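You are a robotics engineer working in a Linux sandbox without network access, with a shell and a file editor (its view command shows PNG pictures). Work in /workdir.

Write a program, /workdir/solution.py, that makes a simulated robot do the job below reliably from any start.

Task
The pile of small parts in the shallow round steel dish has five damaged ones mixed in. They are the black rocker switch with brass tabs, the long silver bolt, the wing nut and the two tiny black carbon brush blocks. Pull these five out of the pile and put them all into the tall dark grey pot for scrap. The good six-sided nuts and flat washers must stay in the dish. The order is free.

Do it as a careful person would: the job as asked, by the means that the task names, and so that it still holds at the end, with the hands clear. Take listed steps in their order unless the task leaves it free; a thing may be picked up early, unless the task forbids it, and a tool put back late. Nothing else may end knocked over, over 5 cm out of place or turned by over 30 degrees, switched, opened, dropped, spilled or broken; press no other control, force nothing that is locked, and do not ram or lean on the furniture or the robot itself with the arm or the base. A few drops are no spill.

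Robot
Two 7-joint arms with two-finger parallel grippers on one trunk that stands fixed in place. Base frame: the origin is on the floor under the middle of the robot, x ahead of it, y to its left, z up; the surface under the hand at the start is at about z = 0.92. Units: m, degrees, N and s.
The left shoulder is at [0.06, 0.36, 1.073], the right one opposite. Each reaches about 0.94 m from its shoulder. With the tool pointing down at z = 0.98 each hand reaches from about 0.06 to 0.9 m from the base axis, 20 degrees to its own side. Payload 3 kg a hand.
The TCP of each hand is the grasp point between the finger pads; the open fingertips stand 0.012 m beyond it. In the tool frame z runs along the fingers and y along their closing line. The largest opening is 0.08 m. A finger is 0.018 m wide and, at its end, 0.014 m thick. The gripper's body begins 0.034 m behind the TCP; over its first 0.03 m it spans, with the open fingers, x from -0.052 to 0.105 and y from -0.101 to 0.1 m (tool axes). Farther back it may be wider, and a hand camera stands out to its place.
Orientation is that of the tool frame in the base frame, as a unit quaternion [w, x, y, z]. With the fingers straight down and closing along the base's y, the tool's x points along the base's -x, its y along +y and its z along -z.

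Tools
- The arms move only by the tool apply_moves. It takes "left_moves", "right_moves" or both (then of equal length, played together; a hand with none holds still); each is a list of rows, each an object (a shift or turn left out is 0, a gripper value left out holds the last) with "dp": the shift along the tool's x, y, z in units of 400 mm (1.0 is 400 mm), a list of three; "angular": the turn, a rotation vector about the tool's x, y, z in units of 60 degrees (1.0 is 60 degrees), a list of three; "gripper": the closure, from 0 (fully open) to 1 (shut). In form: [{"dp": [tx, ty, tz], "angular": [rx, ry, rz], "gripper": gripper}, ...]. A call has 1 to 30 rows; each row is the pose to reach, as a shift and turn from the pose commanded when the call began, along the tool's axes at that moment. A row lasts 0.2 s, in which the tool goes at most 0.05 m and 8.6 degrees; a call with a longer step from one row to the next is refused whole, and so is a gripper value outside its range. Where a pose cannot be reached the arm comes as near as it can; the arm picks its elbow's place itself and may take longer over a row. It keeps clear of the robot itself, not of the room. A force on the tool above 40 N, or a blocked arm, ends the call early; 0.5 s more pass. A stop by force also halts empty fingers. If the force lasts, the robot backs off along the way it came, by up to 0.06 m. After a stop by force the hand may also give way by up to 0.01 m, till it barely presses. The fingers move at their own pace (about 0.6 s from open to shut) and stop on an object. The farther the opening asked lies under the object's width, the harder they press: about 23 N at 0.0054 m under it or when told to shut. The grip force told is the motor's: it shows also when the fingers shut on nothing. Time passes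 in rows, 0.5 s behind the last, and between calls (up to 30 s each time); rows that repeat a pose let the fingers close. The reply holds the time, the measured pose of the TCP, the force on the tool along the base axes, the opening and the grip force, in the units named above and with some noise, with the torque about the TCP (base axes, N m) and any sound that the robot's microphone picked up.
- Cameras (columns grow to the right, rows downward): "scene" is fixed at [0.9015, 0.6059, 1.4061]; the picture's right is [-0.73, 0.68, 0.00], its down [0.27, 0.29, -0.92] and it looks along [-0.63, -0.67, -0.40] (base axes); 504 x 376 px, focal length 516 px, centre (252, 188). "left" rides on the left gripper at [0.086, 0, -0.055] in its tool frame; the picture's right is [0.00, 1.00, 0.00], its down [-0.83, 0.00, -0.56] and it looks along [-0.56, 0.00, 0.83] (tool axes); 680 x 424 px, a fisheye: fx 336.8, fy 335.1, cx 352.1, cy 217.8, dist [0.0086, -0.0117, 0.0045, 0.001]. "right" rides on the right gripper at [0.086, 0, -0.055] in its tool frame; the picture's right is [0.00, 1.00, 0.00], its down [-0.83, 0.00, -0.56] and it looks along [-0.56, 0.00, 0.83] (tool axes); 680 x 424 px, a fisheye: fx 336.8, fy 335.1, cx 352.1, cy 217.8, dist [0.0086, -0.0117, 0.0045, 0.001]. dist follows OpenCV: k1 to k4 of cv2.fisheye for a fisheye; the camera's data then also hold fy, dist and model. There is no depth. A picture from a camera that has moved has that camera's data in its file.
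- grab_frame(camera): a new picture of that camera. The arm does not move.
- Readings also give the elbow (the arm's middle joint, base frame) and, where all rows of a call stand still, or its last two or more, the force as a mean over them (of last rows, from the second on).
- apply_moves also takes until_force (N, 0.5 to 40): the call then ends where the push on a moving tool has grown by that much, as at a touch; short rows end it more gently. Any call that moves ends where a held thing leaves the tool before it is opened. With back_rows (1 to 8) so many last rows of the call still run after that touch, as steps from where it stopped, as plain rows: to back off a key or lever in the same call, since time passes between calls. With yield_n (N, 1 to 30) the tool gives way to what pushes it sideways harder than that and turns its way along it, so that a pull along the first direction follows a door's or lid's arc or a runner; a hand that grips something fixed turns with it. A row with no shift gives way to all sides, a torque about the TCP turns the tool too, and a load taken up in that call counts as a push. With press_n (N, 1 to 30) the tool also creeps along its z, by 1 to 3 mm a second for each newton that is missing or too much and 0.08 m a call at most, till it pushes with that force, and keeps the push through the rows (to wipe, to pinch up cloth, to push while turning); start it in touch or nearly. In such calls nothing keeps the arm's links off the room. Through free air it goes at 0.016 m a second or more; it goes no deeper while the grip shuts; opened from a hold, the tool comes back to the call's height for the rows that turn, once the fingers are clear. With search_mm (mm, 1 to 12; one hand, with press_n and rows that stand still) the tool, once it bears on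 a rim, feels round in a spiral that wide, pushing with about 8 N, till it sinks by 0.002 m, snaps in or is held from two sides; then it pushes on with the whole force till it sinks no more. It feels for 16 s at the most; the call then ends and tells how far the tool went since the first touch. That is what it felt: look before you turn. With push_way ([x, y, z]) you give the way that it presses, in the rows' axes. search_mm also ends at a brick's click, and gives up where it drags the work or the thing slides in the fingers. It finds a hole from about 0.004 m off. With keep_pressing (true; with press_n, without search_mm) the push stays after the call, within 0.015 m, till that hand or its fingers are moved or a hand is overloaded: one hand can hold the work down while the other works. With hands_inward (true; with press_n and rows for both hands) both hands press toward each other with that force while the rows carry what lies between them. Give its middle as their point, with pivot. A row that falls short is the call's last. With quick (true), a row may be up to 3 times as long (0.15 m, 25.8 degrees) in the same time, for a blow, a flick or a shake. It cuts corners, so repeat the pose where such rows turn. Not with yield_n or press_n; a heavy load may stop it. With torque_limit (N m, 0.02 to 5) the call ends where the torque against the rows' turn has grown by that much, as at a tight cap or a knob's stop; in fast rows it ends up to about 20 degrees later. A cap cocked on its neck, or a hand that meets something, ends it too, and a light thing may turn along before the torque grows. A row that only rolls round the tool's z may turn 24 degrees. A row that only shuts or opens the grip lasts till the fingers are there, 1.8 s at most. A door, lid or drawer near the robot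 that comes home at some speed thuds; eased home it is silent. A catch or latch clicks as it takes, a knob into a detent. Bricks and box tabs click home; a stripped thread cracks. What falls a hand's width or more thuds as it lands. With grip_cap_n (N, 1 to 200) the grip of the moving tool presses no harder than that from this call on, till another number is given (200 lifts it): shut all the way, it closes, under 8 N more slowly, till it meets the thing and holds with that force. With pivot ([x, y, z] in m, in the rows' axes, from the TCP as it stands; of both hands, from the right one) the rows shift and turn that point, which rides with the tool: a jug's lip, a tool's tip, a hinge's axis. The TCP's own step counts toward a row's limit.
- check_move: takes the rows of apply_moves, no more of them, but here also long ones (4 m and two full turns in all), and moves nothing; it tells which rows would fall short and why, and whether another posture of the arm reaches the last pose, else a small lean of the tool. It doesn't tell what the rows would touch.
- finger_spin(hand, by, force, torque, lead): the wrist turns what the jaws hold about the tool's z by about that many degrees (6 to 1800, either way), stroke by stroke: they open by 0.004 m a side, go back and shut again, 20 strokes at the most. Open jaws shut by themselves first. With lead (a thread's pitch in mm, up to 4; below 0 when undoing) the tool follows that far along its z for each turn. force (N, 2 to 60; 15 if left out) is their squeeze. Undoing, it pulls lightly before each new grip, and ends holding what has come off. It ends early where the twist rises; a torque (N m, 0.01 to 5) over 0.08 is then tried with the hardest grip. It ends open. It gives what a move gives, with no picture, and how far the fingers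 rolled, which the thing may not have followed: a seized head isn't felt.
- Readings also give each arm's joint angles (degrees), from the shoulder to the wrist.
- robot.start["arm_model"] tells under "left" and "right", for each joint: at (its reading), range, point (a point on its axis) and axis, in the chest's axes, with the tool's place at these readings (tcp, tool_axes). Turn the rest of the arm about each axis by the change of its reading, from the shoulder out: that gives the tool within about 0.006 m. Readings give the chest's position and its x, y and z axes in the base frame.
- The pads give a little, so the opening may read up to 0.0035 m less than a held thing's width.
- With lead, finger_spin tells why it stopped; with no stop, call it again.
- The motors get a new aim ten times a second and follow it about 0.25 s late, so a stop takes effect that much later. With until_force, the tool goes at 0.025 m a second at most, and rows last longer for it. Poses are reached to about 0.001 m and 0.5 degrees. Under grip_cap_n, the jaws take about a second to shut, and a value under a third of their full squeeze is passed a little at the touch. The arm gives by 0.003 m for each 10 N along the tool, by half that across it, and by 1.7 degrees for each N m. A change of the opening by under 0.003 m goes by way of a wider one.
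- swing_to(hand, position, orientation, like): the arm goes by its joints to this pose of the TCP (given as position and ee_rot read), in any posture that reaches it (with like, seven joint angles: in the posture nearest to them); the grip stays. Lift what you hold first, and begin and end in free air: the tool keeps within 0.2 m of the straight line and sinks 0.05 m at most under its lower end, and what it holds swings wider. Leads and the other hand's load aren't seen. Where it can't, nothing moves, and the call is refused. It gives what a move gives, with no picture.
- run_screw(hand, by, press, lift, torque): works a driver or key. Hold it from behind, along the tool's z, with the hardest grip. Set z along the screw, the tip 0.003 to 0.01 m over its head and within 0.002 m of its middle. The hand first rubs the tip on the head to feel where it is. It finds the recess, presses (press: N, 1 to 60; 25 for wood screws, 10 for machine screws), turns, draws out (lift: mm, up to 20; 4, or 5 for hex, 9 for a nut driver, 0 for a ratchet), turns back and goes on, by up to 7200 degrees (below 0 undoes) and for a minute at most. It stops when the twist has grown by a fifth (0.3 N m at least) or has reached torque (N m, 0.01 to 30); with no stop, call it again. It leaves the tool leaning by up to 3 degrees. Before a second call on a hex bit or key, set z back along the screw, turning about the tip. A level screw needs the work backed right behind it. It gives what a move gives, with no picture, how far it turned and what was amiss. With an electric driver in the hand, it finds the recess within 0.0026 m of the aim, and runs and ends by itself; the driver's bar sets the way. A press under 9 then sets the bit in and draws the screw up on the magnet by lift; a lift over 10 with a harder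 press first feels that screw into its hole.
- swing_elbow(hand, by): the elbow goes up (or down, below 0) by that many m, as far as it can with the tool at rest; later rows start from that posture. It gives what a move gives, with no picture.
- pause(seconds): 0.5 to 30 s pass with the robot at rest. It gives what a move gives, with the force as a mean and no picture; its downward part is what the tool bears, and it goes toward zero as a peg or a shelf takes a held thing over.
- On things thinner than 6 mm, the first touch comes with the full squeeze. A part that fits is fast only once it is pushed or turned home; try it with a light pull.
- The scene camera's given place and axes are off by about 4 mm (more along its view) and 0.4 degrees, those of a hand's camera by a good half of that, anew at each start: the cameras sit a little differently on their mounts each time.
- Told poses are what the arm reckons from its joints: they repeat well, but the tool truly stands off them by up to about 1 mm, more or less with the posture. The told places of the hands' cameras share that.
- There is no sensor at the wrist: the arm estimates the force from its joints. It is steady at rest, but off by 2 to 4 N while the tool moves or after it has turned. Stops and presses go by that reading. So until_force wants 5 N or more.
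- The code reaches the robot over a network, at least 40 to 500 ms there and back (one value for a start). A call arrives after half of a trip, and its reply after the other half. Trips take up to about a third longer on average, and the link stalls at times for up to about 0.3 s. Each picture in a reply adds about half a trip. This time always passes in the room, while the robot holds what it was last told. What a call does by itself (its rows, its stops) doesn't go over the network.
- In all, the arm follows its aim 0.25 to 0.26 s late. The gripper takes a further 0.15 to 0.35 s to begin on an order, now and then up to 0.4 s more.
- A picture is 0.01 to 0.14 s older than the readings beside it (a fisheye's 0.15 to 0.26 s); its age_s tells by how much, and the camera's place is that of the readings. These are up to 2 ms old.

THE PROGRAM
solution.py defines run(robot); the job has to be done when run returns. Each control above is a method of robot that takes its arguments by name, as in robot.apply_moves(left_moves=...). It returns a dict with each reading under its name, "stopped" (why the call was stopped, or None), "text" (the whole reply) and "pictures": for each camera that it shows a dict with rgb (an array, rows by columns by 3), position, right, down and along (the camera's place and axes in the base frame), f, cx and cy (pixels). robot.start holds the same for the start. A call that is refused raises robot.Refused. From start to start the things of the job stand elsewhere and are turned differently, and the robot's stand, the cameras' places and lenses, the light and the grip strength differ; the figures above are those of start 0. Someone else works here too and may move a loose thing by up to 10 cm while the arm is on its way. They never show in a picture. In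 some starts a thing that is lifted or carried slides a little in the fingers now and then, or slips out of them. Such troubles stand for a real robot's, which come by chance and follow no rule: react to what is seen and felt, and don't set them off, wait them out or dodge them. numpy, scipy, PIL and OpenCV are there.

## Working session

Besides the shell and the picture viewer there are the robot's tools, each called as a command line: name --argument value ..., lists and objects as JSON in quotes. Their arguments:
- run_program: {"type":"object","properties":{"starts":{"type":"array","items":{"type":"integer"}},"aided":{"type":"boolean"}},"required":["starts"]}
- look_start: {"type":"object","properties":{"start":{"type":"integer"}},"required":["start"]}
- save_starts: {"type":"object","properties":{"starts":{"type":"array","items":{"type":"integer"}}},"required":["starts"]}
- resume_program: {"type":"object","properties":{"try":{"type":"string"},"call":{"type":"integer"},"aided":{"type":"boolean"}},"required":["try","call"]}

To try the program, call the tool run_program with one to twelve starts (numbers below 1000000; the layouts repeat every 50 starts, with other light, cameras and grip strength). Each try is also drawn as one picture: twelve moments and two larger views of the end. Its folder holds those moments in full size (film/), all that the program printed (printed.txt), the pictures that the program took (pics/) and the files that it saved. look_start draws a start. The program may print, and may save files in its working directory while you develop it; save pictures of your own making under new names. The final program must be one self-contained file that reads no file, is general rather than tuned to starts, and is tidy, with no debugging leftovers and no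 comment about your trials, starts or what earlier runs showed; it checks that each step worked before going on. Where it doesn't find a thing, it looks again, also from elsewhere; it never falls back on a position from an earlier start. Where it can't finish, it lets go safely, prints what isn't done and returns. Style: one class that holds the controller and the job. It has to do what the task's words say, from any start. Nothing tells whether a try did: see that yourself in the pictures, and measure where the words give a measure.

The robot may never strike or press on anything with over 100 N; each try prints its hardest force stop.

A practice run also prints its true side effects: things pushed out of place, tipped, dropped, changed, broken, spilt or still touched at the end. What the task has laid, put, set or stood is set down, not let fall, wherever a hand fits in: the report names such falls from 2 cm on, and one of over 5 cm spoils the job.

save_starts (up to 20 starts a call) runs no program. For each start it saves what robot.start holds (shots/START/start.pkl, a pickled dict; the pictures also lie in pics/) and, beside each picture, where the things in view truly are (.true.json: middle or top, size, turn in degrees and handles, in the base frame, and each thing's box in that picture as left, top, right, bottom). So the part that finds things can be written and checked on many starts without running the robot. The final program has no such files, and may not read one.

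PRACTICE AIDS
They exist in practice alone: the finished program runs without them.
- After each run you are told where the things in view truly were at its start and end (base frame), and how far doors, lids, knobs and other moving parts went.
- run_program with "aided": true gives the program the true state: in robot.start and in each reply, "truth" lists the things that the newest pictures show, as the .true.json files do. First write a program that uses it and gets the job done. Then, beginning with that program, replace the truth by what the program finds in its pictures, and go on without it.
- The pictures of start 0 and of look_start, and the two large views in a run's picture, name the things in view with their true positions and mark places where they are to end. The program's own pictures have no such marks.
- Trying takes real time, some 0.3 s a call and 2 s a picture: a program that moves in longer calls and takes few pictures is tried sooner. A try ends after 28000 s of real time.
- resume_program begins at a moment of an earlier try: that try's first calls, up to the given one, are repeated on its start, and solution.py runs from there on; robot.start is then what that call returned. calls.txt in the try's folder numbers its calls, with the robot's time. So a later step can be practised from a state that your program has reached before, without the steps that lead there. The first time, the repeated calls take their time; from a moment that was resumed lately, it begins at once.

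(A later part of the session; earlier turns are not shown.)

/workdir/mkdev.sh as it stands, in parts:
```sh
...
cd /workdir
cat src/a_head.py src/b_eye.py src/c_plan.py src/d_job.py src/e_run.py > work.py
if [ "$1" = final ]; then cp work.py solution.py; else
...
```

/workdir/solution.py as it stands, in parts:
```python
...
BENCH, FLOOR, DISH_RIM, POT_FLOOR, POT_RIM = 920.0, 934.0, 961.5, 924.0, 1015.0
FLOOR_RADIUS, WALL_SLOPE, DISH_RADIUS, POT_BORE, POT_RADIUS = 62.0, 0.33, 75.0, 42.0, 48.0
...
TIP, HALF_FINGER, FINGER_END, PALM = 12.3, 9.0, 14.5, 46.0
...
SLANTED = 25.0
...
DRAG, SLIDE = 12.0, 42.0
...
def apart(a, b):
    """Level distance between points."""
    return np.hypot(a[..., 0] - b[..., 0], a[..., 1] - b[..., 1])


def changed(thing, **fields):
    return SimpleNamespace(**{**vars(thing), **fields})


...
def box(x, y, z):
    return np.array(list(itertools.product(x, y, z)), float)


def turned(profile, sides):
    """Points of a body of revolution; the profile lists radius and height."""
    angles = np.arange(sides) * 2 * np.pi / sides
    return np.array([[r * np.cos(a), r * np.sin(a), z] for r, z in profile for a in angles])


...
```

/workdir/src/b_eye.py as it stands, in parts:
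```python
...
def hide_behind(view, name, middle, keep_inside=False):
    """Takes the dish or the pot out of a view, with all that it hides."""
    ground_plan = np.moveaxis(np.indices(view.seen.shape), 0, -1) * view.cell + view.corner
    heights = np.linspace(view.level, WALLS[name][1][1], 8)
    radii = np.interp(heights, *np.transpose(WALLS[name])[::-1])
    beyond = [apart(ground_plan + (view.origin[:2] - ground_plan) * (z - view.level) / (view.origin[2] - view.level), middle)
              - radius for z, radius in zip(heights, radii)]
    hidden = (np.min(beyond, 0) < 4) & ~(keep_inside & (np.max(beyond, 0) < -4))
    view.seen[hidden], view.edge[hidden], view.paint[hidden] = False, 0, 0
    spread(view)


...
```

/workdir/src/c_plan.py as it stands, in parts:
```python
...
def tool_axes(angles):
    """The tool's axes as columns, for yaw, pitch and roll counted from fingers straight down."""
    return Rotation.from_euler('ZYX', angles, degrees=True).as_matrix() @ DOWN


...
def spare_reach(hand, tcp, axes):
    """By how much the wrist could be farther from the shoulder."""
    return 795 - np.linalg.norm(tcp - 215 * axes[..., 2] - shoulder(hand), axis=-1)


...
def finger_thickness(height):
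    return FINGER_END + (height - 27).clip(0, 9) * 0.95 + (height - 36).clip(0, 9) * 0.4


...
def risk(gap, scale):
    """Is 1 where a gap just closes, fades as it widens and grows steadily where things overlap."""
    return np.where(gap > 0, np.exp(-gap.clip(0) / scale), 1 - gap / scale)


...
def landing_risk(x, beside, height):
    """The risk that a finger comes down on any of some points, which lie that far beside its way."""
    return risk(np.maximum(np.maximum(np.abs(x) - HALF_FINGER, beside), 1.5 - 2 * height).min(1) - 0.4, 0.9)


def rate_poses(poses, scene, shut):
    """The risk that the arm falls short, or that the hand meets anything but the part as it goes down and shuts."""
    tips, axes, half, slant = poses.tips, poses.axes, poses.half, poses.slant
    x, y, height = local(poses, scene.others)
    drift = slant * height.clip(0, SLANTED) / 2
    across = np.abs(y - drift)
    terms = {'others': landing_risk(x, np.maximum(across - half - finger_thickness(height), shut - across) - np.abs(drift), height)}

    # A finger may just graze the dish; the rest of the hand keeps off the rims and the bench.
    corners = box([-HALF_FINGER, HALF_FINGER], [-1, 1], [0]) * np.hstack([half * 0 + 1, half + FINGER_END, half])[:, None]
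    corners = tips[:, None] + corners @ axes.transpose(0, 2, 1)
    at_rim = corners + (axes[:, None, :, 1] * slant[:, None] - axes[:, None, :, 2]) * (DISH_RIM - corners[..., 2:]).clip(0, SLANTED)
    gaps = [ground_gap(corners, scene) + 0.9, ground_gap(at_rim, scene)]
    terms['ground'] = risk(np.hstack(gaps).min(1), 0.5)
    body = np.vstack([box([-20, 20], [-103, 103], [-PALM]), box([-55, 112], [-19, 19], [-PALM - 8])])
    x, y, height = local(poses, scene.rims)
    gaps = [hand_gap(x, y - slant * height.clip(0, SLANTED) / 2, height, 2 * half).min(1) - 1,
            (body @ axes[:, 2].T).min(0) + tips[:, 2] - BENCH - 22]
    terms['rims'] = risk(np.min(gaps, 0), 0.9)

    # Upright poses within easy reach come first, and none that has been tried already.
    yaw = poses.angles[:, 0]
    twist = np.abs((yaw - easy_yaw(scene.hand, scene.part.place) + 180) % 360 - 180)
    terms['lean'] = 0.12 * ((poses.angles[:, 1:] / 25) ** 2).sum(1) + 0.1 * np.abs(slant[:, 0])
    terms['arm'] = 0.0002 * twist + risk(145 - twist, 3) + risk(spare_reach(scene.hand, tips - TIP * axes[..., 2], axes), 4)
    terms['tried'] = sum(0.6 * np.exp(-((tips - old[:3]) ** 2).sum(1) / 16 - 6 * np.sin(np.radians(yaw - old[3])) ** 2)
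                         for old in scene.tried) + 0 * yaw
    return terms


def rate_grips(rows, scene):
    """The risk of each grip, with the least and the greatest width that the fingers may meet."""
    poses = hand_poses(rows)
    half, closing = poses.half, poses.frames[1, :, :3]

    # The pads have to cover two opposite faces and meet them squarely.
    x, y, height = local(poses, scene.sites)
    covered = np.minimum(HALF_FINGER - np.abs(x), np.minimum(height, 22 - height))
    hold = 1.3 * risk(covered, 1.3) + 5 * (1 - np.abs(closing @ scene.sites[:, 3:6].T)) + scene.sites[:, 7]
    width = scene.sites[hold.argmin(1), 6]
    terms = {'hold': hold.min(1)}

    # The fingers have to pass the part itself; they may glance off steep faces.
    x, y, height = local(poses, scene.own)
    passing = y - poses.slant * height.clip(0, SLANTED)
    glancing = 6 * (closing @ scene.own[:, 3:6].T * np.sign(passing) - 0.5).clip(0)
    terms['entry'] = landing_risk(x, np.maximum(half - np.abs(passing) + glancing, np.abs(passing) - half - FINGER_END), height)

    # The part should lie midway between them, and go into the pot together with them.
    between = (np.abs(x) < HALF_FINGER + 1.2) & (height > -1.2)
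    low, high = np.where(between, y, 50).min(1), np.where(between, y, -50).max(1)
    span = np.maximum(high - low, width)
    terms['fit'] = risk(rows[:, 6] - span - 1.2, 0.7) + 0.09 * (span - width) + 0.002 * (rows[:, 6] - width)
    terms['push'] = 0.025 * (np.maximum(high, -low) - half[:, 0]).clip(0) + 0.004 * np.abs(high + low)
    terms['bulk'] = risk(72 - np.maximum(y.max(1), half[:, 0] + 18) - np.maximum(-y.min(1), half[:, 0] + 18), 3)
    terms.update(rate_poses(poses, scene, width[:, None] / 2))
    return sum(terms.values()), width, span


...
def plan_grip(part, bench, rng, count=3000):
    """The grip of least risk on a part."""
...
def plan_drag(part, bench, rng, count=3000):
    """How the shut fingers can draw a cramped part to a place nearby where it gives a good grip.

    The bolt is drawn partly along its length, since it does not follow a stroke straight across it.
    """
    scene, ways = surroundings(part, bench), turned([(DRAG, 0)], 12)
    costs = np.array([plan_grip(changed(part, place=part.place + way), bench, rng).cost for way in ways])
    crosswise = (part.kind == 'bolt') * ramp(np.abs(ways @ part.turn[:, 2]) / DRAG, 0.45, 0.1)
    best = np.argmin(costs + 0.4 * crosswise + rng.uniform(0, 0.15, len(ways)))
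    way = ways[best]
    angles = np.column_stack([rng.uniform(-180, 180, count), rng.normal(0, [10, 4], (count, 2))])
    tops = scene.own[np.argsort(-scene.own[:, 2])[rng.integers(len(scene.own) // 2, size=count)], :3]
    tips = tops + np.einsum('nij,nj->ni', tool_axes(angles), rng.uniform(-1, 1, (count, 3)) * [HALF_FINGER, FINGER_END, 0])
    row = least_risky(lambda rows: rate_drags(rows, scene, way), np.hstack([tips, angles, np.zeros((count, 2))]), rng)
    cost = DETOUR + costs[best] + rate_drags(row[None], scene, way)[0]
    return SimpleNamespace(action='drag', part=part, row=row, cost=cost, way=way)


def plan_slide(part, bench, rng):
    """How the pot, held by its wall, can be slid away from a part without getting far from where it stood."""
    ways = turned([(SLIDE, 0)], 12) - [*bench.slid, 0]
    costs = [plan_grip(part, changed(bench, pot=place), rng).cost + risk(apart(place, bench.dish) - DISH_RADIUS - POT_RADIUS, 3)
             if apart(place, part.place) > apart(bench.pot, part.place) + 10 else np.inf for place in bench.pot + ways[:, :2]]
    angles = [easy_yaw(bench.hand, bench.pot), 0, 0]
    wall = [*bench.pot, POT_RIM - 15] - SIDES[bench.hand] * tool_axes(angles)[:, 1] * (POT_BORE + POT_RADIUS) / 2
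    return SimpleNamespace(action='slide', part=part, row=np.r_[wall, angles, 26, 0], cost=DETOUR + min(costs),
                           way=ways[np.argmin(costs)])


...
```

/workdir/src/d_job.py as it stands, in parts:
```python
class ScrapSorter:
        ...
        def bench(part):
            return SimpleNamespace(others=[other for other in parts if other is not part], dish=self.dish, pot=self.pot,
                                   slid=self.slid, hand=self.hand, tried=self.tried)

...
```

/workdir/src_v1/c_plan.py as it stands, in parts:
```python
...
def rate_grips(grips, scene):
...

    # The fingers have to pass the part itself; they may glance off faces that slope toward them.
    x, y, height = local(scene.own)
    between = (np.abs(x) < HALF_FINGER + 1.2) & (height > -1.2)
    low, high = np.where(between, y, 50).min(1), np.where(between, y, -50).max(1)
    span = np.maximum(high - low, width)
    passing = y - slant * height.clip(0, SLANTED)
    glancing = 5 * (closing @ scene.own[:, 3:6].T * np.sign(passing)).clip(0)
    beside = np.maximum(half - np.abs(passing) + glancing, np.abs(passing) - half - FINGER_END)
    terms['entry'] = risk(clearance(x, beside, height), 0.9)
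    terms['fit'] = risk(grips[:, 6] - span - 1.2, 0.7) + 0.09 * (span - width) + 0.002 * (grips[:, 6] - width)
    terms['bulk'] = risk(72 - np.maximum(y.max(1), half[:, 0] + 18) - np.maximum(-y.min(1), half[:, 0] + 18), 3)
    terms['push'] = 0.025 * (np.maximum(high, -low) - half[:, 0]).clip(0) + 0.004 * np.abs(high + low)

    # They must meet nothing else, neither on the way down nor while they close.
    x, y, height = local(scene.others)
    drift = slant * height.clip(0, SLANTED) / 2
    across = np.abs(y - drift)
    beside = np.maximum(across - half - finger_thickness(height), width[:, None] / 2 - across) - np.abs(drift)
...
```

```bash
cd /workdir; cat src/d_job.py src/e_run.py
```

```text
class ScrapSorter:
    """Moves the arms, looks through their cameras and does the job."""

    def __init__(self, robot):
        self.robot, self.reading = robot, robot.start
        self.rng = np.random.default_rng(0)
        self.models = [build_model(name, solids, self.rng) for name, solids in shapes().items()]
        self.hand = 'left'
        self.yaws = dict.fromkeys(SIDES, 0.0)
        self.mounts = {}
        self.dish = self.pot = None
        self.slid = np.zeros(2)
        self.to_do = SCRAP.copy()
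        self.pile, self.good = [], 0
        self.held = 0.0
        self.tried = []
        self.losses, self.spots, self.searched = [], [], 0

    # ---- Controller ----

    def pose(self):
        """The measured place of the TCP, then yaw, pitch and roll; the yaw counts whole turns too."""
        w, x, y, z = self.reading[self.hand + '_ee_rot']
        angles = Rotation.from_matrix(Rotation.from_quat([x, y, z, w]).as_matrix() @ DOWN).as_euler('ZYX', degrees=True)
        angles[0] += 360 * round((self.yaws[self.hand] - angles[0]) / 360)
        return np.r_[np.array(self.reading[self.hand + '_position']) * 1000, angles]

    def opening(self):
        return self.reading[self.hand + '_opening'] * 1000

    def send(self, rows, **limits):
        """Plays rows and notes the place where a held part is lost. Returns False if the arm was stopped."""
        self.reading = self.robot.apply_moves(**{self.hand + '_moves': rows}, **limits)
        stopped = self.reading['stopped']
        if self.held and stopped:
            self.reading = self.robot.pause(seconds=1)
        if self.held and self.opening() < max(0.8, self.held / 4):
            self.held = 0.0
            self.plan_search(self.pose()[:2])
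        return not stopped

    def move(self, goal, step=40, rest=0, **limits):
        """Goes straight to a pose, by step in each row, and stays for rest rows. Returns whether it got there."""
        start = self.pose()
        count = int(max(np.linalg.norm((goal - start)[:3]) / step, np.abs(goal - start)[3:].sum() / 7.5)) + 1
        path = np.linspace(start, goal, count + 1)[[*range(1, count + 1), *[count] * rest]]
        for leg in np.array_split(path, len(path) // 21 + 1):
            here = self.pose()
            axes = tool_axes(here[3:])
            shifts = (leg[:, :3] - here[:3]) @ axes / 400
            turns = Rotation.from_matrix(axes.T @ tool_axes(leg[:, 3:])).as_rotvec(degrees=True) / 60
            self.yaws[self.hand] = leg[:, 3].mean()
            rows = [{'dp': shift, 'angular': turn} for shift, turn in zip(shifts.tolist(), turns.tolist())]
            if not self.send(rows, **limits) or np.abs(self.pose() - leg[-1]).max() > 6:
                return False
        return True

    def set_fingers(self, opening):
        self.send([{'gripper': float(np.clip(1 - opening / 80, 0, 1))}] * 3)

    def rise(self, height=None, step=40):
        """Goes straight up, by default till the hand is clear of everything on the bench."""
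        here = self.pose()
        height = height or clear_height(here[3:])
        return here[2] > height - 2 or self.move(np.r_[here[:2], height, here[3:]], step)

    def stance(self, point, yaw):
        """The pose at a point that is nearest to this yaw and leans outward no more than the reach needs."""
        easy = easy_yaw(self.hand, point)
        yaw = np.clip(yaw, easy - 140, easy + 140)
        outward = np.radians(yaw - bearing(self.hand, point))
        for lean in range(0, 31, 2):
            angles = [yaw, -lean * np.cos(outward), -lean * np.sin(outward)]
            pose = np.r_[point[:2], max(point[2], clear_height(angles)), angles]
            if spare_reach(self.hand, pose[:3], tool_axes(angles)) > 0:
                break
        return pose

    def travel(self, point, yaw, step=40):
        """Goes over everything to a point and comes to rest; a move that is cut short is taken up once more."""
        self.rise()
        return any(self.move(self.stance(point, yaw), step, rest=2) for _ in range(2))

    def park(self):
        self.travel([300, 420 * SIDES[self.hand], 1280], 0)

    def choose_hand(self, place):
        """Changes to the other arm if this one is stretched and that one reaches the place and the pot better."""
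        need = {hand: max(apart(place, shoulder(hand)) + 70, apart(self.pot, shoulder(hand))) for hand in SIDES}
        best = min(need, key=need.get)
        if need[self.hand] > max(780, need[best] + 20):
            self.park()
            self.hand = best

    # ---- Looking ----

    def mount(self):
        return self.mounts.get(self.hand, np.zeros(6))

    def look(self):
        return self.robot.grab_frame(camera=self.hand)['pictures'][self.hand]

    def look_from(self, point, yaw):
        self.travel(point, yaw)
        return self.look()

    def look_twice(self, point, yaw):
        """Two pictures from side by side, in which circles at different heights cannot be mixed up."""
        return [self.look_from(point + side * tool_axes([yaw, 0, 0])[:, 1], yaw) for side in (-40, 40)]

    def locate(self, name, last=None):
        """Finds the dish or the pot from one lookout after another and makes sure of it from close by."""
        lookouts = [] if last is None else [([*last, 1150], self.pose()[3] + turn) for turn in (0, 90, -90)]
        lookouts += [([x, y * SIDES[self.hand], 1270], 0) for x, y in ((330, 120), (480, 120), (260, 380), (450, -80))]
        for point, yaw in lookouts:
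            guess, fit = find_vessel(name, self.look_twice(point, yaw), self.mount(), [point[0] + 100, point[1]], 380)
            if fit > 0.22 and in_workspace(guess):
                middle, fit = find_vessel(name, self.look_twice([*guess, 1120], yaw), self.mount(), guess, 30)
                if fit > 0.27:
                    return middle
        raise RuntimeError(f'the {name} is nowhere to be seen')

    def sight(self, name, near, reach):
        """The middle of the dish or the pot if a picture from here shows it within reach of a place, else None."""
        middle, fit = find_vessel(name, [self.look()], self.mount(), near, reach + 6)
        return middle if fit > 0.2 and apart(middle, near) < reach else None

    def circle_round(self, centre, inset=0):
        """Pictures of a place from six sides; an inset brings the camera nearer to straight above it.

        The first such round of a hand, with one more picture from higher up, also calibrates its camera.
        """
        self.choose_hand(centre)
        higher = [] if self.hand in self.mounts else [self.look_from([*centre, 1120], 0)]
        yaws = easy_yaw(self.hand, centre) + np.linspace(-130, 130, 6) + self.rng.uniform(-10, 10)
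        if abs(yaws[-1] - self.pose()[3]) < abs(yaws[0] - self.pose()[3]):
            yaws = yaws[::-1]
        ahead = np.column_stack([np.cos(np.radians(yaws)), np.sin(np.radians(yaws))])
        pictures = [self.look_from([*(centre + inset * way), TRAVEL], yaw) for way, yaw in zip(ahead, yaws)]
        if higher:
            self.mounts[self.hand] = calibrate(higher + pictures, centre)
        return pictures

    def recognise(self, pictures, centre, level, radius, earlier=()):
        """The parts that the pictures show within a level circle in the dish, on the bench or in the pot."""
        views = [make_view(picture, self.mount(), [*centre, level + 6], radius + 20, 0.4) for picture in pictures]
        for view in views:
            if level == FLOOR:
                erase_dish(view, self.dish)
            else:
                hide_behind(view, 'dish', self.dish)
                hide_behind(view, 'pot', self.pot, keep_inside=level == POT_FLOOR)
        site = SimpleNamespace(centre=centre, level=level, radius=radius)
        return find_parts(self.models, views, site, self.to_do, earlier, self.rng)

    def survey_dish(self):
        """Brings the place of the dish and the list of the parts in it up to date."""
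        before = self.dish
        for _ in range(4):
            pictures = self.circle_round(self.dish)
            middle, fit = find_vessel('dish', pictures, self.mount(), self.dish, 21)
            if fit > 0.2:
                self.dish = middle
                for part in self.pile:
                    part.place = part.place + [*(middle - before), 0]
                self.pile = self.recognise(pictures, middle, FLOOR, 70, self.pile)
                self.good = max(self.good, sum(part.kind in GOOD and part.certainty > 1 for part in self.pile))
                return
            self.dish = self.locate('dish', self.dish)
        raise RuntimeError('the dish cannot be seen clearly')

    def survey_bench(self, centre):
        """The parts around a place on the bench; one that is faint or near the edge of the view is looked at again."""
        parts = self.recognise(self.circle_round(centre), centre, BENCH, 70)
        for part in self.strays(parts, 0)[:1]:
            if apart(part.place, centre) > 45 or part.certainty < 1:
                parts = self.recognise(self.circle_round(part.place[:2]), part.place[:2], BENCH, 70, parts)
        return parts

    def survey_pot(self):
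        """Ticks off the parts that are seen for sure in the pot."""
        self.pot = self.locate('pot', self.pot)
        parts = self.recognise(self.circle_round(self.pot, 45), self.pot, POT_FLOOR, POT_BORE)
        self.to_do &= SCRAP - Counter(part.kind for part in parts
                                      if part.certainty > 1 and apart(part.place, self.pot) < POT_BORE)

    def plan_search(self, place):
        """Lays out a search of the bench that starts at a place and spreads from wherever a part may have got lost.

        The spots lie on two staggered grids, so that the ground nearby is seen a second time from elsewhere.
        """
        self.losses.append(place)
        steps = box(range(-6, 7), range(-6, 7), [0, 1])
        spots = place + steps @ [[115, 0], [57.5, 99.6], [57.5, 33.2]]
        delay = apart(spots[:, None], np.array(self.losses)).min(1) + 0.1 * apart(spots, place) + 100 * steps[:, 2]
        self.spots = [spots[i] for i in np.argsort(delay) if delay[i] < 260 and in_workspace(spots[i])]
        self.searched = 0

    def attempts(self, part):
        return sum(apart(row, part.place) < part.model.size for row in self.tried)

    def worth_a_try(self, parts, kinds, bar):
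        """The parts of these kinds whose certainty passes the bar; a faint one is given up sooner than a sure one."""
        return [part for part in parts if part.kind in kinds and part.certainty > bar
                and self.attempts(part) < 2 + 8 * min(part.certainty, 1)]

    def strays(self, parts, bar):
        """Those parts worth a try that lie by themselves on the bench."""
        return [part for part in self.worth_a_try(parts, self.to_do, bar) if not part.crowded]

    # ---- Handling ----

    def short_of(self, plan, distance):
        """The pose of the TCP on the way down, at a distance from the planned one."""
        tips, angles, slant = plan.row[:3], plan.row[3:6].copy(), plan.row[7]
        angles[0] += 360 * round((easy_yaw(self.hand, tips) - angles[0]) / 360)
        axes = tool_axes(angles)
        return np.r_[tips - (TIP + distance) * axes[:, 2] + min(distance, SLANTED) * slant * axes[:, 1], angles]

    def reach_down(self, plan):
        """Lowers the fingers to the planned pose unless they meet something. Returns whether they got there."""
        hover = self.short_of(plan, 55)
        overhead = np.r_[hover[:2], clear_height(hover[3:]), hover[3:]]
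        self.rise(overhead[2])
        self.set_fingers(plan.row[6])
        if self.move(overhead) and self.move(hover, 10, rest=2, until_force=2 * TOUCH):
            if plan.part.in_dish and self.sight('dish', self.dish, 5) is None:
                return False
            if self.move(self.short_of(plan, SLANTED), 5, until_force=TOUCH):
                self.move(self.short_of(plan, 0), 2.5, until_force=TOUCH)
        return np.linalg.norm((self.short_of(plan, 0) - self.pose())[:3]) < 3

    def back_out(self, plan):
        """Leaves the place of an attempt; if the hand was stopped high up, the pot may have come into the way."""
        self.tried.append(plan.row)
        height = self.pose()[2] - self.short_of(plan, 0)[2]
        if height < 15:
            self.move(self.pose() + self.short_of(plan, SLANTED) - self.short_of(plan, max(height, 0)), 8)
        else:
            self.pot = self.locate('pot', self.pot)

    def drag(self, plan):
        """Draws a part into the open under the fingertips."""
        if self.reach_down(plan):
            self.move(self.pose(), rest=3, press_n=PRESS)
            self.move(self.pose() + np.pad(plan.way, (0, 3)), 2.5, rest=1, press_n=PRESS)
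        self.back_out(plan)

    def slide(self, plan):
        """Takes the pot by its wall and slides it away from a part that lies against it."""
        if self.reach_down(plan):
            self.set_fingers(0)
            start = self.pose()
            if 2 < self.opening() < 10:
                self.move(start + np.pad(plan.way, (0, 3)), 4, rest=1, until_force=2 * TOUCH)
            self.slid += (self.pose() - start)[:2]
            self.set_fingers(plan.row[6])
        self.pot = self.locate('pot', self.pot)

    def pick(self, grip):
        """Takes a part up. Returns its corners in the tool frame, or None if the hand comes up empty."""
        if self.reach_down(grip):
            goal = self.short_of(grip, 0)
            self.set_fingers(0)
            if max(1, grip.width - 4) < self.opening() < grip.span + 1.3:
                self.held = self.opening()
                if self.rise(goal[2] + 25, 5) and self.rise(step=20) and self.held:
                    return (placed(grip.part, grip.part.model.feet) - goal[:3]) @ tool_axes(goal[3:])
                if self.held:
                    self.move(goal, 3, until_force=TOUCH)
                    self.held = 0.0
            self.set_fingers(grip.row[6])
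        return self.back_out(grip)

    def deliver(self, load):
        """Carries the held part to the pot and lets it go deep inside. Returns whether it got there."""
        opening = self.held + 7
        height = POT_RIM + 10 + max(TIP + 6, np.linalg.norm(load, axis=1).max())
        for attempt in range(5):
            self.rise(height, 20)
            over = self.stance([*self.pot, height], self.pose()[3])
            offset = plan_release(load, opening, tool_axes(over[3:]))
            over[:2] += offset[:2]
            arrived = self.held and self.move(over, 25, rest=2)
            if not self.held:
                return False
            middle = self.sight('pot', self.pot, 15)
            if middle is None:
                self.pot = self.locate('pot', self.pot)
                continue
            over[:2] += middle - self.pot
            self.pot = middle
            inside = np.r_[over[:2], POT_RIM + offset[2] + 5 * attempt, over[3:]]
            if arrived and self.move(over, 10) and self.move(inside, 5, until_force=TOUCH) and self.held:
                self.held = 0.0
                self.set_fingers(opening)
                self.move(over, 10)
                self.set_fingers(0)
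                if self.opening() > 0.8:
                    self.held = self.opening()
                elif self.sight('pot', self.pot, 15) is None:
                    self.plan_search(over[:2])
                    return False
                else:
                    return True
        return False

    def put_back(self):
        """Sets a part that is still held down in the dish."""
        if self.held:
            self.rise(POT_RIM + 75, 20)
            self.travel([*self.dish, POT_RIM + 75], self.pose()[3], 25)
            here = self.pose()
            self.move(np.r_[here[:2], FLOOR + TIP + 3, here[3:]], 5, until_force=TOUCH)
            self.held = 0.0
            self.set_fingers(self.opening() + 8)
            self.rise()

    # ---- The job ----

    def choose_plan(self, targets, parts):
        """The safest grip on a target, or else a drag that frees one. Heavy parts go early, lest they hit the switch."""
        def bench(part):
            return SimpleNamespace(others=[other for other in parts if other is not part], dish=self.dish, pot=self.pot,
                                   slid=self.slid, hand=self.hand, tried=self.tried)

        def rank(grip):
            return min(grip.cost, CRAMPED) + 0.1 * self.attempts(grip.part) - 0.7 * (grip.part.kind in HEAVY)

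        for plan in sorted((plan_grip(part, bench(part), self.rng) for part in targets), key=rank):
            if plan.cost > CRAMPED:
                remedies = [plan_drag, plan_slide] if apart(plan.part.place, self.pot) < 120 else [plan_drag]
                plan = min(plan, *(remedy(plan.part, bench(plan.part), self.rng) for remedy in remedies),
                           key=lambda plan: plan.cost)
            if plan.cost < HOPELESS:
                return plan
            self.tried.append(np.r_[plan.part.place, 0])
        return None

    def fetch(self, grip):
        """Takes a part to the pot."""
        load = self.pick(grip)
        if load is not None and self.deliver(load):
            self.to_do -= Counter([grip.part.kind])
            self.pile = [part for part in self.pile if part is not grip.part]
        self.put_back()

    def seek(self):
        """Looks for parts to fetch, in the dish and then at the next few spots on the bench.

        A faint fit in the dish is trusted more, the more spots have been searched. Returns the targets and all
        the parts around them.
        """
        self.survey_dish()
        bar = (1 if len(self.losses) > 1 else 0.5) - 0.1 * self.searched
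        targets = self.worth_a_try(self.pile, SCRAP, 1) or self.worth_a_try(self.pile, self.to_do, bar)
        if targets or not self.to_do:
            return targets, self.pile
        for spot in self.spots[self.searched:][:4]:
            parts = self.survey_bench(spot)
            targets = self.strays(parts, 0.7)
            if targets:
                self.plan_search(targets[0].place[:2])
                return targets, parts
            self.searched += 1
        if self.searched in (8, len(self.spots)):
            self.survey_pot()
        return [], []

    def work(self):
        self.hand = 'right'
        self.park()
        self.hand = 'left'
        self.pot = self.locate('pot')
        self.dish = self.locate('dish')
        self.plan_search(self.dish)
        for _ in range(45):
            last_look = self.searched == len(self.spots)
            targets, parts = self.seek()
            if not targets and (last_look or not self.to_do):
                return
            plan = self.choose_plan(targets, parts)
            if plan:
                getattr(self, plan.action)(plan)

    def report(self):
        left = self.to_do | Counter(part.kind for part in self.pile if part.kind in SCRAP and part.certainty > 1)
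        if left:
            print('Not done; not seen to reach the pot:', ', '.join(left.elements()))
        elif sum(part.kind in GOOD for part in self.pile) < self.good:
            print('Not done; a nut or washer is no longer seen in the dish.')
        else:
            print('Done: the five damaged parts are in the pot, the nuts and washers in the dish.')

    def run(self):
        try:
            self.work()
        except (RuntimeError, ValueError, self.robot.Refused) as trouble:
            print('Giving up:', trouble)
        self.put_back()
        self.park()
        self.report()


def run(robot):
    ScrapSorter(robot).run()
```

```bash
cd /workdir; cat src/e_dev.py; ls runs | tail -30; nproc
```

```text
import pickle, time
np.set_printoptions(suppress=True, precision=1, linewidth=200)
CFG = dict(__CFG__)
_plan = plan_grip
NOTES = []
def note(*a):
    NOTES.append(' '.join(str(x) for x in a))
    open('notes.txt', 'w').write('\n'.join(NOTES) + '\n')
QUIET = []
def show(g, dish):
    note('   plan %-8s %.2f at %s ang %s op %.1f sl %.2f %s' % (g.part.kind, g.cost, (g.row[:3] - [*dish, 934]).round(1), ((g.row[3:6] + 180) % 360 - 180).round(), g.row[6], g.row[7],
         'w %.1f/%.1f' % (g.width, g.span) if g.action == 'fetch' else '%s WAY %s' % (g.action, g.way[:2].round())))
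    return g
def plan_grip(part, bench, *a):
    g = _plan(part, bench, *a)
    return g if QUIET else show(g, bench.dish)
_drag = plan_drag
def plan_drag(part, bench, *a):
    QUIET.append(1); g = _drag(part, bench, *a); QUIET.pop()
    return show(g, bench.dish)
_slide = plan_slide
def plan_slide(part, bench, *a):
    QUIET.append(1); g = _slide(part, bench, *a); QUIET.pop()
    return show(g, bench.dish)
_fv = find_vessel
def find_vessel(name, pictures, mount, near, reach):
    m, f = _fv(name, pictures, mount, near, reach)
    tr = [np.array(t['centre'][:2]) * 1000 for p in pictures for t in p.get('truth', []) if name in t['name']]
    note('   see', name, len(pictures), m.round(1), '%.2f' % f, 'err %s' % (m - tr[-1]).round(1) if tr else '')
    return m, f
TRUE = {'spare switch': 'switch', 'used carbon brush': 'brush', 'worn carbon brush': 'brush', 'bolt': 'bolt', 'wing nut': 'wing nut', 'nut': 'nut', 'washer': 'washer'}
class Spy:
    def __init__(s, robot, dev): s.r = robot; s.d = dev; s.start = robot.start; s.Refused = robot.Refused
    def grab_frame(s, **k): return s.r.grab_frame(**k)
    def pause(s, **k): s.d.calls += 1; return s.r.pause(**k)
    def apply_moves(s, **k):
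        r = s.r.apply_moves(**k); s.d.calls += 1
        if r['stopped']:
            note('   STOP call', s.d.calls, 't', r['clock'], r['stopped'][:90], np.array(r[s.d.hand + '_position']) * 1000, 'op', r[s.d.hand + '_opening'])
            s.d.ev.append('slip' if 'left the tool' in r['stopped'] else 'stop')
        return r
class Dev(ScrapSorter):
    def move(self, goal, *a, **k):
        ok = super().move(goal, *a, **k)
        if not ok: note('   short', (self.pose() - goal).round(1), self.reading[self.hand + '_joint angles'])
        return ok
    def __init__(self, robot):
        super().__init__(Spy(robot, self))
        self.log = []; self.ev = []; self.calls = 0
        self.drng = np.random.default_rng(int(abs(robot.start['left_position'][0] * 1e6 + robot.start['pictures']['scene']['position'][0] * 1e5)))
        self.inject = CFG.get('drops', 0); self.shove = CFG.get('shove', 0); self.back = CFG.get('back', 0); self.prng = np.random.default_rng(int(abs(robot.start['left_position'][1] * 1e6)))
    def look(self):
        r = self.robot.grab_frame(camera=self.hand); p = r['pictures'][self.hand]; p['truth'] = r.get('truth', []); self.calls += 1
        return p
    def send(self, rows, **limits):
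        ok = super().send(rows, **limits)
        if 'press_n' in limits: note('   press', (self.pose()[:3] + TIP * tool_axes(self.pose()[3:])[:, 2] - [*self.dish, 934]).round(1), 'F', self.reading[self.hand + '_ft_force'], self.reading['clock'])
        return ok
    def choose_plan(self, *a):
        if self.reading['clock'] > CFG.get('limit', 1100): raise RuntimeError('dev time limit')
        plan = super().choose_plan(*a)
        if plan and self.shove and self.drng.random() < .3:
            self.shove -= 1
            d = unit(self.drng.normal(size=2)) * self.drng.uniform(15, 100)
            if self.drng.random() < .6 and plan.part.in_dish:
                self.dish = self.dish + d; plan.row[:2] += d
                for p in self.pile: p.place = p.place + [*d, 0]
                note('  SHOVE dish', d); self.ev.append('SHOVEdish')
            else: self.pot = self.pot + d; note('  SHOVE pot', d); self.ev.append('SHOVEpot')
        return plan
    def survey_bench(self, *a):
        if self.reading['clock'] > CFG.get('limit', 1100): raise RuntimeError('dev time limit')
        return super().survey_bench(*a)
    def recognise(self, pictures, centre, level, radius, *a):
        parts = [] if getattr(self, 'nofind', 0) else super().recognise(pictures, centre, level, radius, *a)
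        T = []
        for p in pictures[::-1]:
            for t in p['truth']:
                if t['name'] in TRUE and not any(t['name'] == o['name'] and (t['name'] not in GOOD or np.linalg.norm(np.subtract(t['centre'], o['centre'])) < .004) for o in T): T.append(t)
        o = []; hit = set()
        for p in parts:
            s = '%s%d%s' % (p.kind[:3], (p.score - p.doubt) * 100, 'c' if p.crowded and not p.in_dish else '')
            if p.kind in SCRAP: s += str((p.place - [*self.dish, 934]).round().astype(int).tolist()).replace(' ', '')
            if T:
                c = p.place + (p.turn @ [0, 2.3, 0] if p.kind == 'switch' else 0)
                d = [np.linalg.norm((np.array(t['centre']) * 1000 - c) * [1, 1, .5]) if TRUE[t['name']] == p.kind else 99 for t in T]
                if min(d) < 5: hit.add(int(np.argmin(d))); s += '/%.1f' % min(d) if min(d) > 2 else ''
                else: s = 'FALSE:' + s; self.ev += ['F' + p.kind[:3]] * bool(level == FLOOR or p.kind in SCRAP and p.certainty > .55 and not p.crowded)
            o.append(s)
        for i, t in enumerate(T):
            c = np.array(t['centre']) * 1000
            if i not in hit and apart(c, centre) < radius and (level == FLOOR or level > BENCH or apart(c, self.dish) > 62 and apart(c, self.pot) > 48): o.append('MISS:' + t['name'][:4] + str((c - [*self.dish, 934]).round().astype(int).tolist())); self.ev.append('M' + t['name'][:3])
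        self.ev += ['b'] * (level == BENCH) + ['POT'] * (BENCH < level < FLOOR)
        note('survey', self.hand[0], 'pot', (self.pot - self.dish).round(), len(self.log), 'call', self.calls, 't', self.reading['clock'], 'at', (centre - self.dish).round(), ' '.join(o))
        if CFG.get('keep', 1):
            self.log.append(dict(pics=pictures, mount=self.mount(), centre=centre, level=level, radius=radius, dish=self.dish, pot=self.pot, hand=self.hand, truth=T, to_do=dict(self.to_do),
                                 parts=[(self.models.index(p.model) if 0 else [m is p.model for m in self.models].index(True), p.turn, p.place, p.score) for p in parts]))
            pickle.dump(self.log, open('log.pkl', 'wb'))
        return parts
    def set_fingers(self, opening):
        if opening > 0 and self.pot is not None and apart(self.pose(), self.pot) < 30: note('   release at opening %.1f' % self.opening())
        super().set_fingers(opening)
        if opening == 0 and self.pose()[2] < 975: note('   shut %.1f' % self.opening(), 'at', (self.pose()[:3] + TIP * tool_axes(self.pose()[3:])[:, 2] - [*self.dish, 934]).round(1), 'F', self.reading[self.hand + '_ft_force'])
    def pick(self, grip):
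        load = super().pick(grip)
        note('  pick', grip.part.kind, '%.2f' % grip.cost, 'OK %.1f' % self.opening() if load is not None else 'FAILED', 'call', self.calls)
        self.ev.append('%s%s%d' % ('+' if load is not None else '!!', grip.part.kind[:3], grip.cost * 100))
        return load
    def slide(self, plan):
        b = self.pot; super().slide(plan); note('  slide', (self.pot - b).round(1), self.slid, 'call', self.calls); self.ev.append('slide')
    def work(self):
        if not CFG.get('clutter'): return super().work()
        self.hand = 'right'; self.park(); self.hand = 'left'
        self.pot = self.locate('pot'); self.dish = self.locate('dish'); self.survey_dish()
        spots = []
        for part in sorted([p for p in self.pile if p.kind in SCRAP], key=lambda p: ['wing nut', 'switch', 'brush', 'bolt'].index(p.kind)):
            for _ in range(3):
                if part.kind == 'bolt' or _: self.survey_dish()
                T = [p for p in self.pile if p.kind == part.kind]
                plan = T and self.choose_plan(T[:1], self.pile)
                if not plan: break
                if plan.action == 'drag': self.drag(plan); continue
                load = self.pick(plan)
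                if load is None: continue
                self.pile.remove(plan.part) if 0 else None
                self.pile = [p for p in self.pile if p is not plan.part]
                a = self.drng.uniform(0, 2 * np.pi); w = np.array([np.cos(a), np.sin(a)])
                if len(spots) % 2: spot = self.dish + self.drng.uniform(78, 90) * unit(unit(self.pot - self.dish) + .9 * w)
                else: spot = self.pot + self.drng.uniform(52, 85) * unit(unit(self.dish - self.pot) + .9 * w)
                h = max(TRAVEL, POT_RIM + 16 + load[:, 2].max())
                self.rise(h); self.travel([*spot, h], self.pose()[3] + self.drng.normal() * 30, 25); self.held = 0; self.set_fingers(self.opening() + 15)
                spots.append(spot); break
        spots += [self.dish + np.array(o) + self.drng.normal(size=2) * 20 for o in [(211, 143), (200, 60), (230, -130), (240, 280), (170, 380), (230, -20)]]
        self.nofind = True
        for spot in spots: self.recognise(self.circle_round(spot), spot, BENCH, 70)
    def drag(self, plan):
        super().drag(plan); note('  drag', plan.part.kind, 'call', self.calls); self.ev.append('drag' + plan.part.kind[:3])
    def put_back(self):
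        held = self.held; super().put_back()
        if held: note('  put back'); self.ev.append('PUTBACK')
    def deliver(self, load):
        if not self.inject and self.back and self.prng.random() < .3:
            self.back -= 1
            return False
        if self.inject and self.drng.random() < CFG.get('p', .5):
            self.inject -= 1
            p = self.pose(); u = self.pot - p[:2]; L = np.linalg.norm(u)
            far = self.drng.uniform(*CFG.get('far', (0, 60)))
            if self.drng.random() < CFG.get('pot', 0): far = L - self.drng.uniform(*CFG.get('before', (35, 80)))
            q = p.copy(); q[:2] += u / L * min(far, L) + self.drng.normal(size=2) * CFG.get('side', 8); q[3] += self.drng.normal() * 15
            q[2] = max(TRAVEL, POT_RIM + 16 + load[:, 2].max())
            self.rise(q[2]); self.move(self.stance(q[:3], q[3]), 25); self.set_fingers(self.opening() + 15); self.set_fingers(0)
            note('  injected drop at', (q[:2] - self.dish).round()); self.ev.append('DROP')
            return False
        ok = super().deliver(load)
        note('  deliver', ok, 'call', self.calls)
        if not ok: self.ev.append('lost')
        return ok
def run(robot):
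    t = time.process_time()
    d = Dev(robot)
    d.run()
    print(' '.join(d.ev), '| clock', d.reading['clock'], 'cpu %.0f' % (time.process_time() - t))
019_start7
019_start8
020_start18
020_start24
020_start3
020_start30
020_start44
020_start46
021_start1
021_start11
021_start13
021_start17
021_start22
021_start27
021_start33
021_start38
021_start4
021_start41
021_start5
021_start9
022_start11
022_start16
022_start22
022_start25
022_start27
022_start35
022_start43
022_start49
022_start7
022_start9
2
```

```bash
cd /workdir; cp -r src src_v3; python3 - <<'EOF'
import re
def sub(path, old, new):
    s = open(path).read()
    assert s.count(old) == 1, (path, old, s.count(old))
    open(path, 'w').write(s.replace(old, new))

sub('src/b_eye.py', '''    beyond = [apart(ground_plan + (view.origin[:2] - ground_plan) * (z - view.level) / (view.origin[2] - view.level), middle)
              - radius for z, radius in zip(heights, radii)]
''', '''    shares = (heights - view.level) / (view.origin[2] - view.level)
    beyond = [apart(ground_plan + (view.origin[:2] - ground_plan) * share, middle) - radius
              for share, radius in zip(shares, radii)]
''')

sub('src/c_plan.py', '''    terms = {'others': landing_risk(x, np.maximum(across - half - finger_thickness(height), shut - across) - np.abs(drift), height)}
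''', '''    beside = np.maximum(across - half - finger_thickness(height), shut - across) - np.abs(drift)
    terms = {'others': landing_risk(x, beside, height)}
''')
sub('src/c_plan.py', '''    corners = box([-HALF_FINGER, HALF_FINGER], [-1, 1], [0]) * np.hstack([half * 0 + 1, half + FINGER_END, half])[:, None]
    corners = tips[:, None] + corners @ axes.transpose(0, 2, 1)
    at_rim = corners + (axes[:, None, :, 1] * slant[:, None] - axes[:, None, :, 2]) * (DISH_RIM - corners[..., 2:]).clip(0, SLANTED)
''', '''    corners = box([-1, 1], [-1, 1], [0]) * (half * [0, 1, 0] + [HALF_FINGER, FINGER_END, 0])[:, None]
    corners = tips[:, None] + corners @ axes.transpose(0, 2, 1)
    way_up = axes[:, None, :, 1] * slant[:, None] - axes[:, None, :, 2]
    at_rim = corners + way_up * (DISH_RIM - corners[..., 2:]).clip(0, SLANTED)
''')
sub('src/c_plan.py', '''    terms['arm'] = 0.0002 * twist + risk(145 - twist, 3) + risk(spare_reach(scene.hand, tips - TIP * axes[..., 2], axes), 4)
''', '''    spare = spare_reach(scene.hand, tips - TIP * axes[..., 2], axes)
    terms['arm'] = 0.0002 * twist + risk(145 - twist, 3) + risk(spare, 4)
''')
sub('src/c_plan.py', '''    terms['entry'] = landing_risk(x, np.maximum(half - np.abs(passing) + glancing, np.abs(passing) - half - FINGER_END), height)
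''', '''    beside = np.maximum(half - np.abs(passing) + glancing, np.abs(passing) - half - FINGER_END)
    terms['entry'] = landing_risk(x, beside, height)
''')
sub('src/c_plan.py', '''    tips = tops + np.einsum('nij,nj->ni', tool_axes(angles), rng.uniform(-1, 1, (count, 3)) * [HALF_FINGER, FINGER_END, 0])
''', '''    offsets = rng.uniform(-1, 1, (count, 3)) * [HALF_FINGER, FINGER_END, 0]
    tips = tops + np.einsum('nij,nj->ni', tool_axes(angles), offsets)
''')
sub('src/c_plan.py', '''    ways = turned([(SLIDE, 0)], 12) - [*bench.slid, 0]
    costs = [plan_grip(part, changed(bench, pot=place), rng).cost + risk(apart(place, bench.dish) - DISH_RADIUS - POT_RADIUS, 3)
             if apart(place, part.place) > apart(bench.pot, part.place) + 10 else np.inf for place in bench.pot + ways[:, :2]]
''', '''    def rate(place):
        if apart(place, part.place) < apart(bench.pot, part.place) + 10:
            return np.inf
        gap = apart(place, bench.dish) - DISH_RADIUS - POT_RADIUS
        return plan_grip(part, changed(bench, pot=place), rng).cost + risk(gap, 3)

    ways = turned([(SLIDE, 0)], 12) - [*bench.slid, 0]
    costs = [rate(bench.pot + way[:2]) for way in ways]
''')
sub('src/d_job.py', '''        """The safest grip on a target, or else a drag that frees one. Heavy parts go early, lest they hit the switch."""
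''', '''        """The safest grip on a target, or else a way to free one. Heavy parts go early, lest they hit the switch."""
''')
EOF
./mkdev.sh final; awk 'length>120{print FILENAME":"FNR": "length}' src/[a-d]_*.py
python3 - <<'EOF'
import ast, collections
src=open('/workdir/solution.py').read()
t=ast.parse(src)
names=collections.Counter()
for n in ast.walk(t):
    if isinstance(n,ast.Name) and isinstance(n.ctx,ast.Load): names[n.id]+=1
    if isinstance(n,ast.Attribute) and isinstance(n.ctx,ast.Load): names[n.attr]+=1
for n in ast.walk(t):
    if isinstance(n,ast.FunctionDef) and names[n.name]==0: print('unused fn',n.name)
    if isinstance(n,ast.Name) and isinstance(n.ctx,ast.Store) and names[n.id]==0: print('unused name',n.id,n.lineno)
    if isinstance(n,ast.Attribute) and isinstance(n.ctx,ast.Store) and names[n.attr]==0: print('unused attr',n.attr,n.lineno)
    if isinstance(n,ast.FunctionDef):
        loads={m.id for m in ast.walk(n) if isinstance(m,ast.Name) and isinstance(m.ctx,ast.Load)}
        for a in n.args.args:
            if a.arg not in loads: print('unused arg',n.name,a.arg)
        for m in ast.walk(n):
            if isinstance(m,ast.Name) and isinstance(m.ctx,ast.Store) and m.id not in loads and m.id!='_': print('unused local',n.name,m.id,m.lineno)
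    if isinstance(n,ast.keyword) and n.arg and names[n.arg]==0: print('kw never loaded', n.arg, n.value.lineno)
EOF
```

```text
1269 solution.py
unused fn __init__
unused fn drag
unused fn slide
unused fn fetch
kw never loaded dtype 216
kw never loaded indexing 217
unused name _ 1022
unused name _ 1240
kw never loaded axis 47
kw never loaded keepdims 47
kw never loaded borderMode 225
kw never loaded x_scale 265
kw never loaded dtype 387
kw never loaded axis 623
kw never loaded key 953
kw never loaded key 1193
kw never loaded axis 163
unused name _ 182
kw never loaded axis 186
kw never loaded dtype 352
unused name _ 510
kw never loaded key 582
kw never loaded seconds 899
kw never loaded until_force 1089
kw never loaded until_force 1092
kw never loaded press_n 1108
kw never loaded press_n 1109
kw never loaded until_force 1177
kw never loaded axis 132
unused name _ 179
kw never loaded axis 183
unused name _ 187
unused name _ 945
kw never loaded until_force 1093
kw never loaded until_force 1118
kw never loaded until_force 1157
kw never loaded key 1197
kw never loaded axis 658
kw never loaded return_index 658
kw never loaded until_force 1133
unused name _ 185
unused name _ 199
kw never loaded keepdims 685
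kw never loaded axis 1141
```

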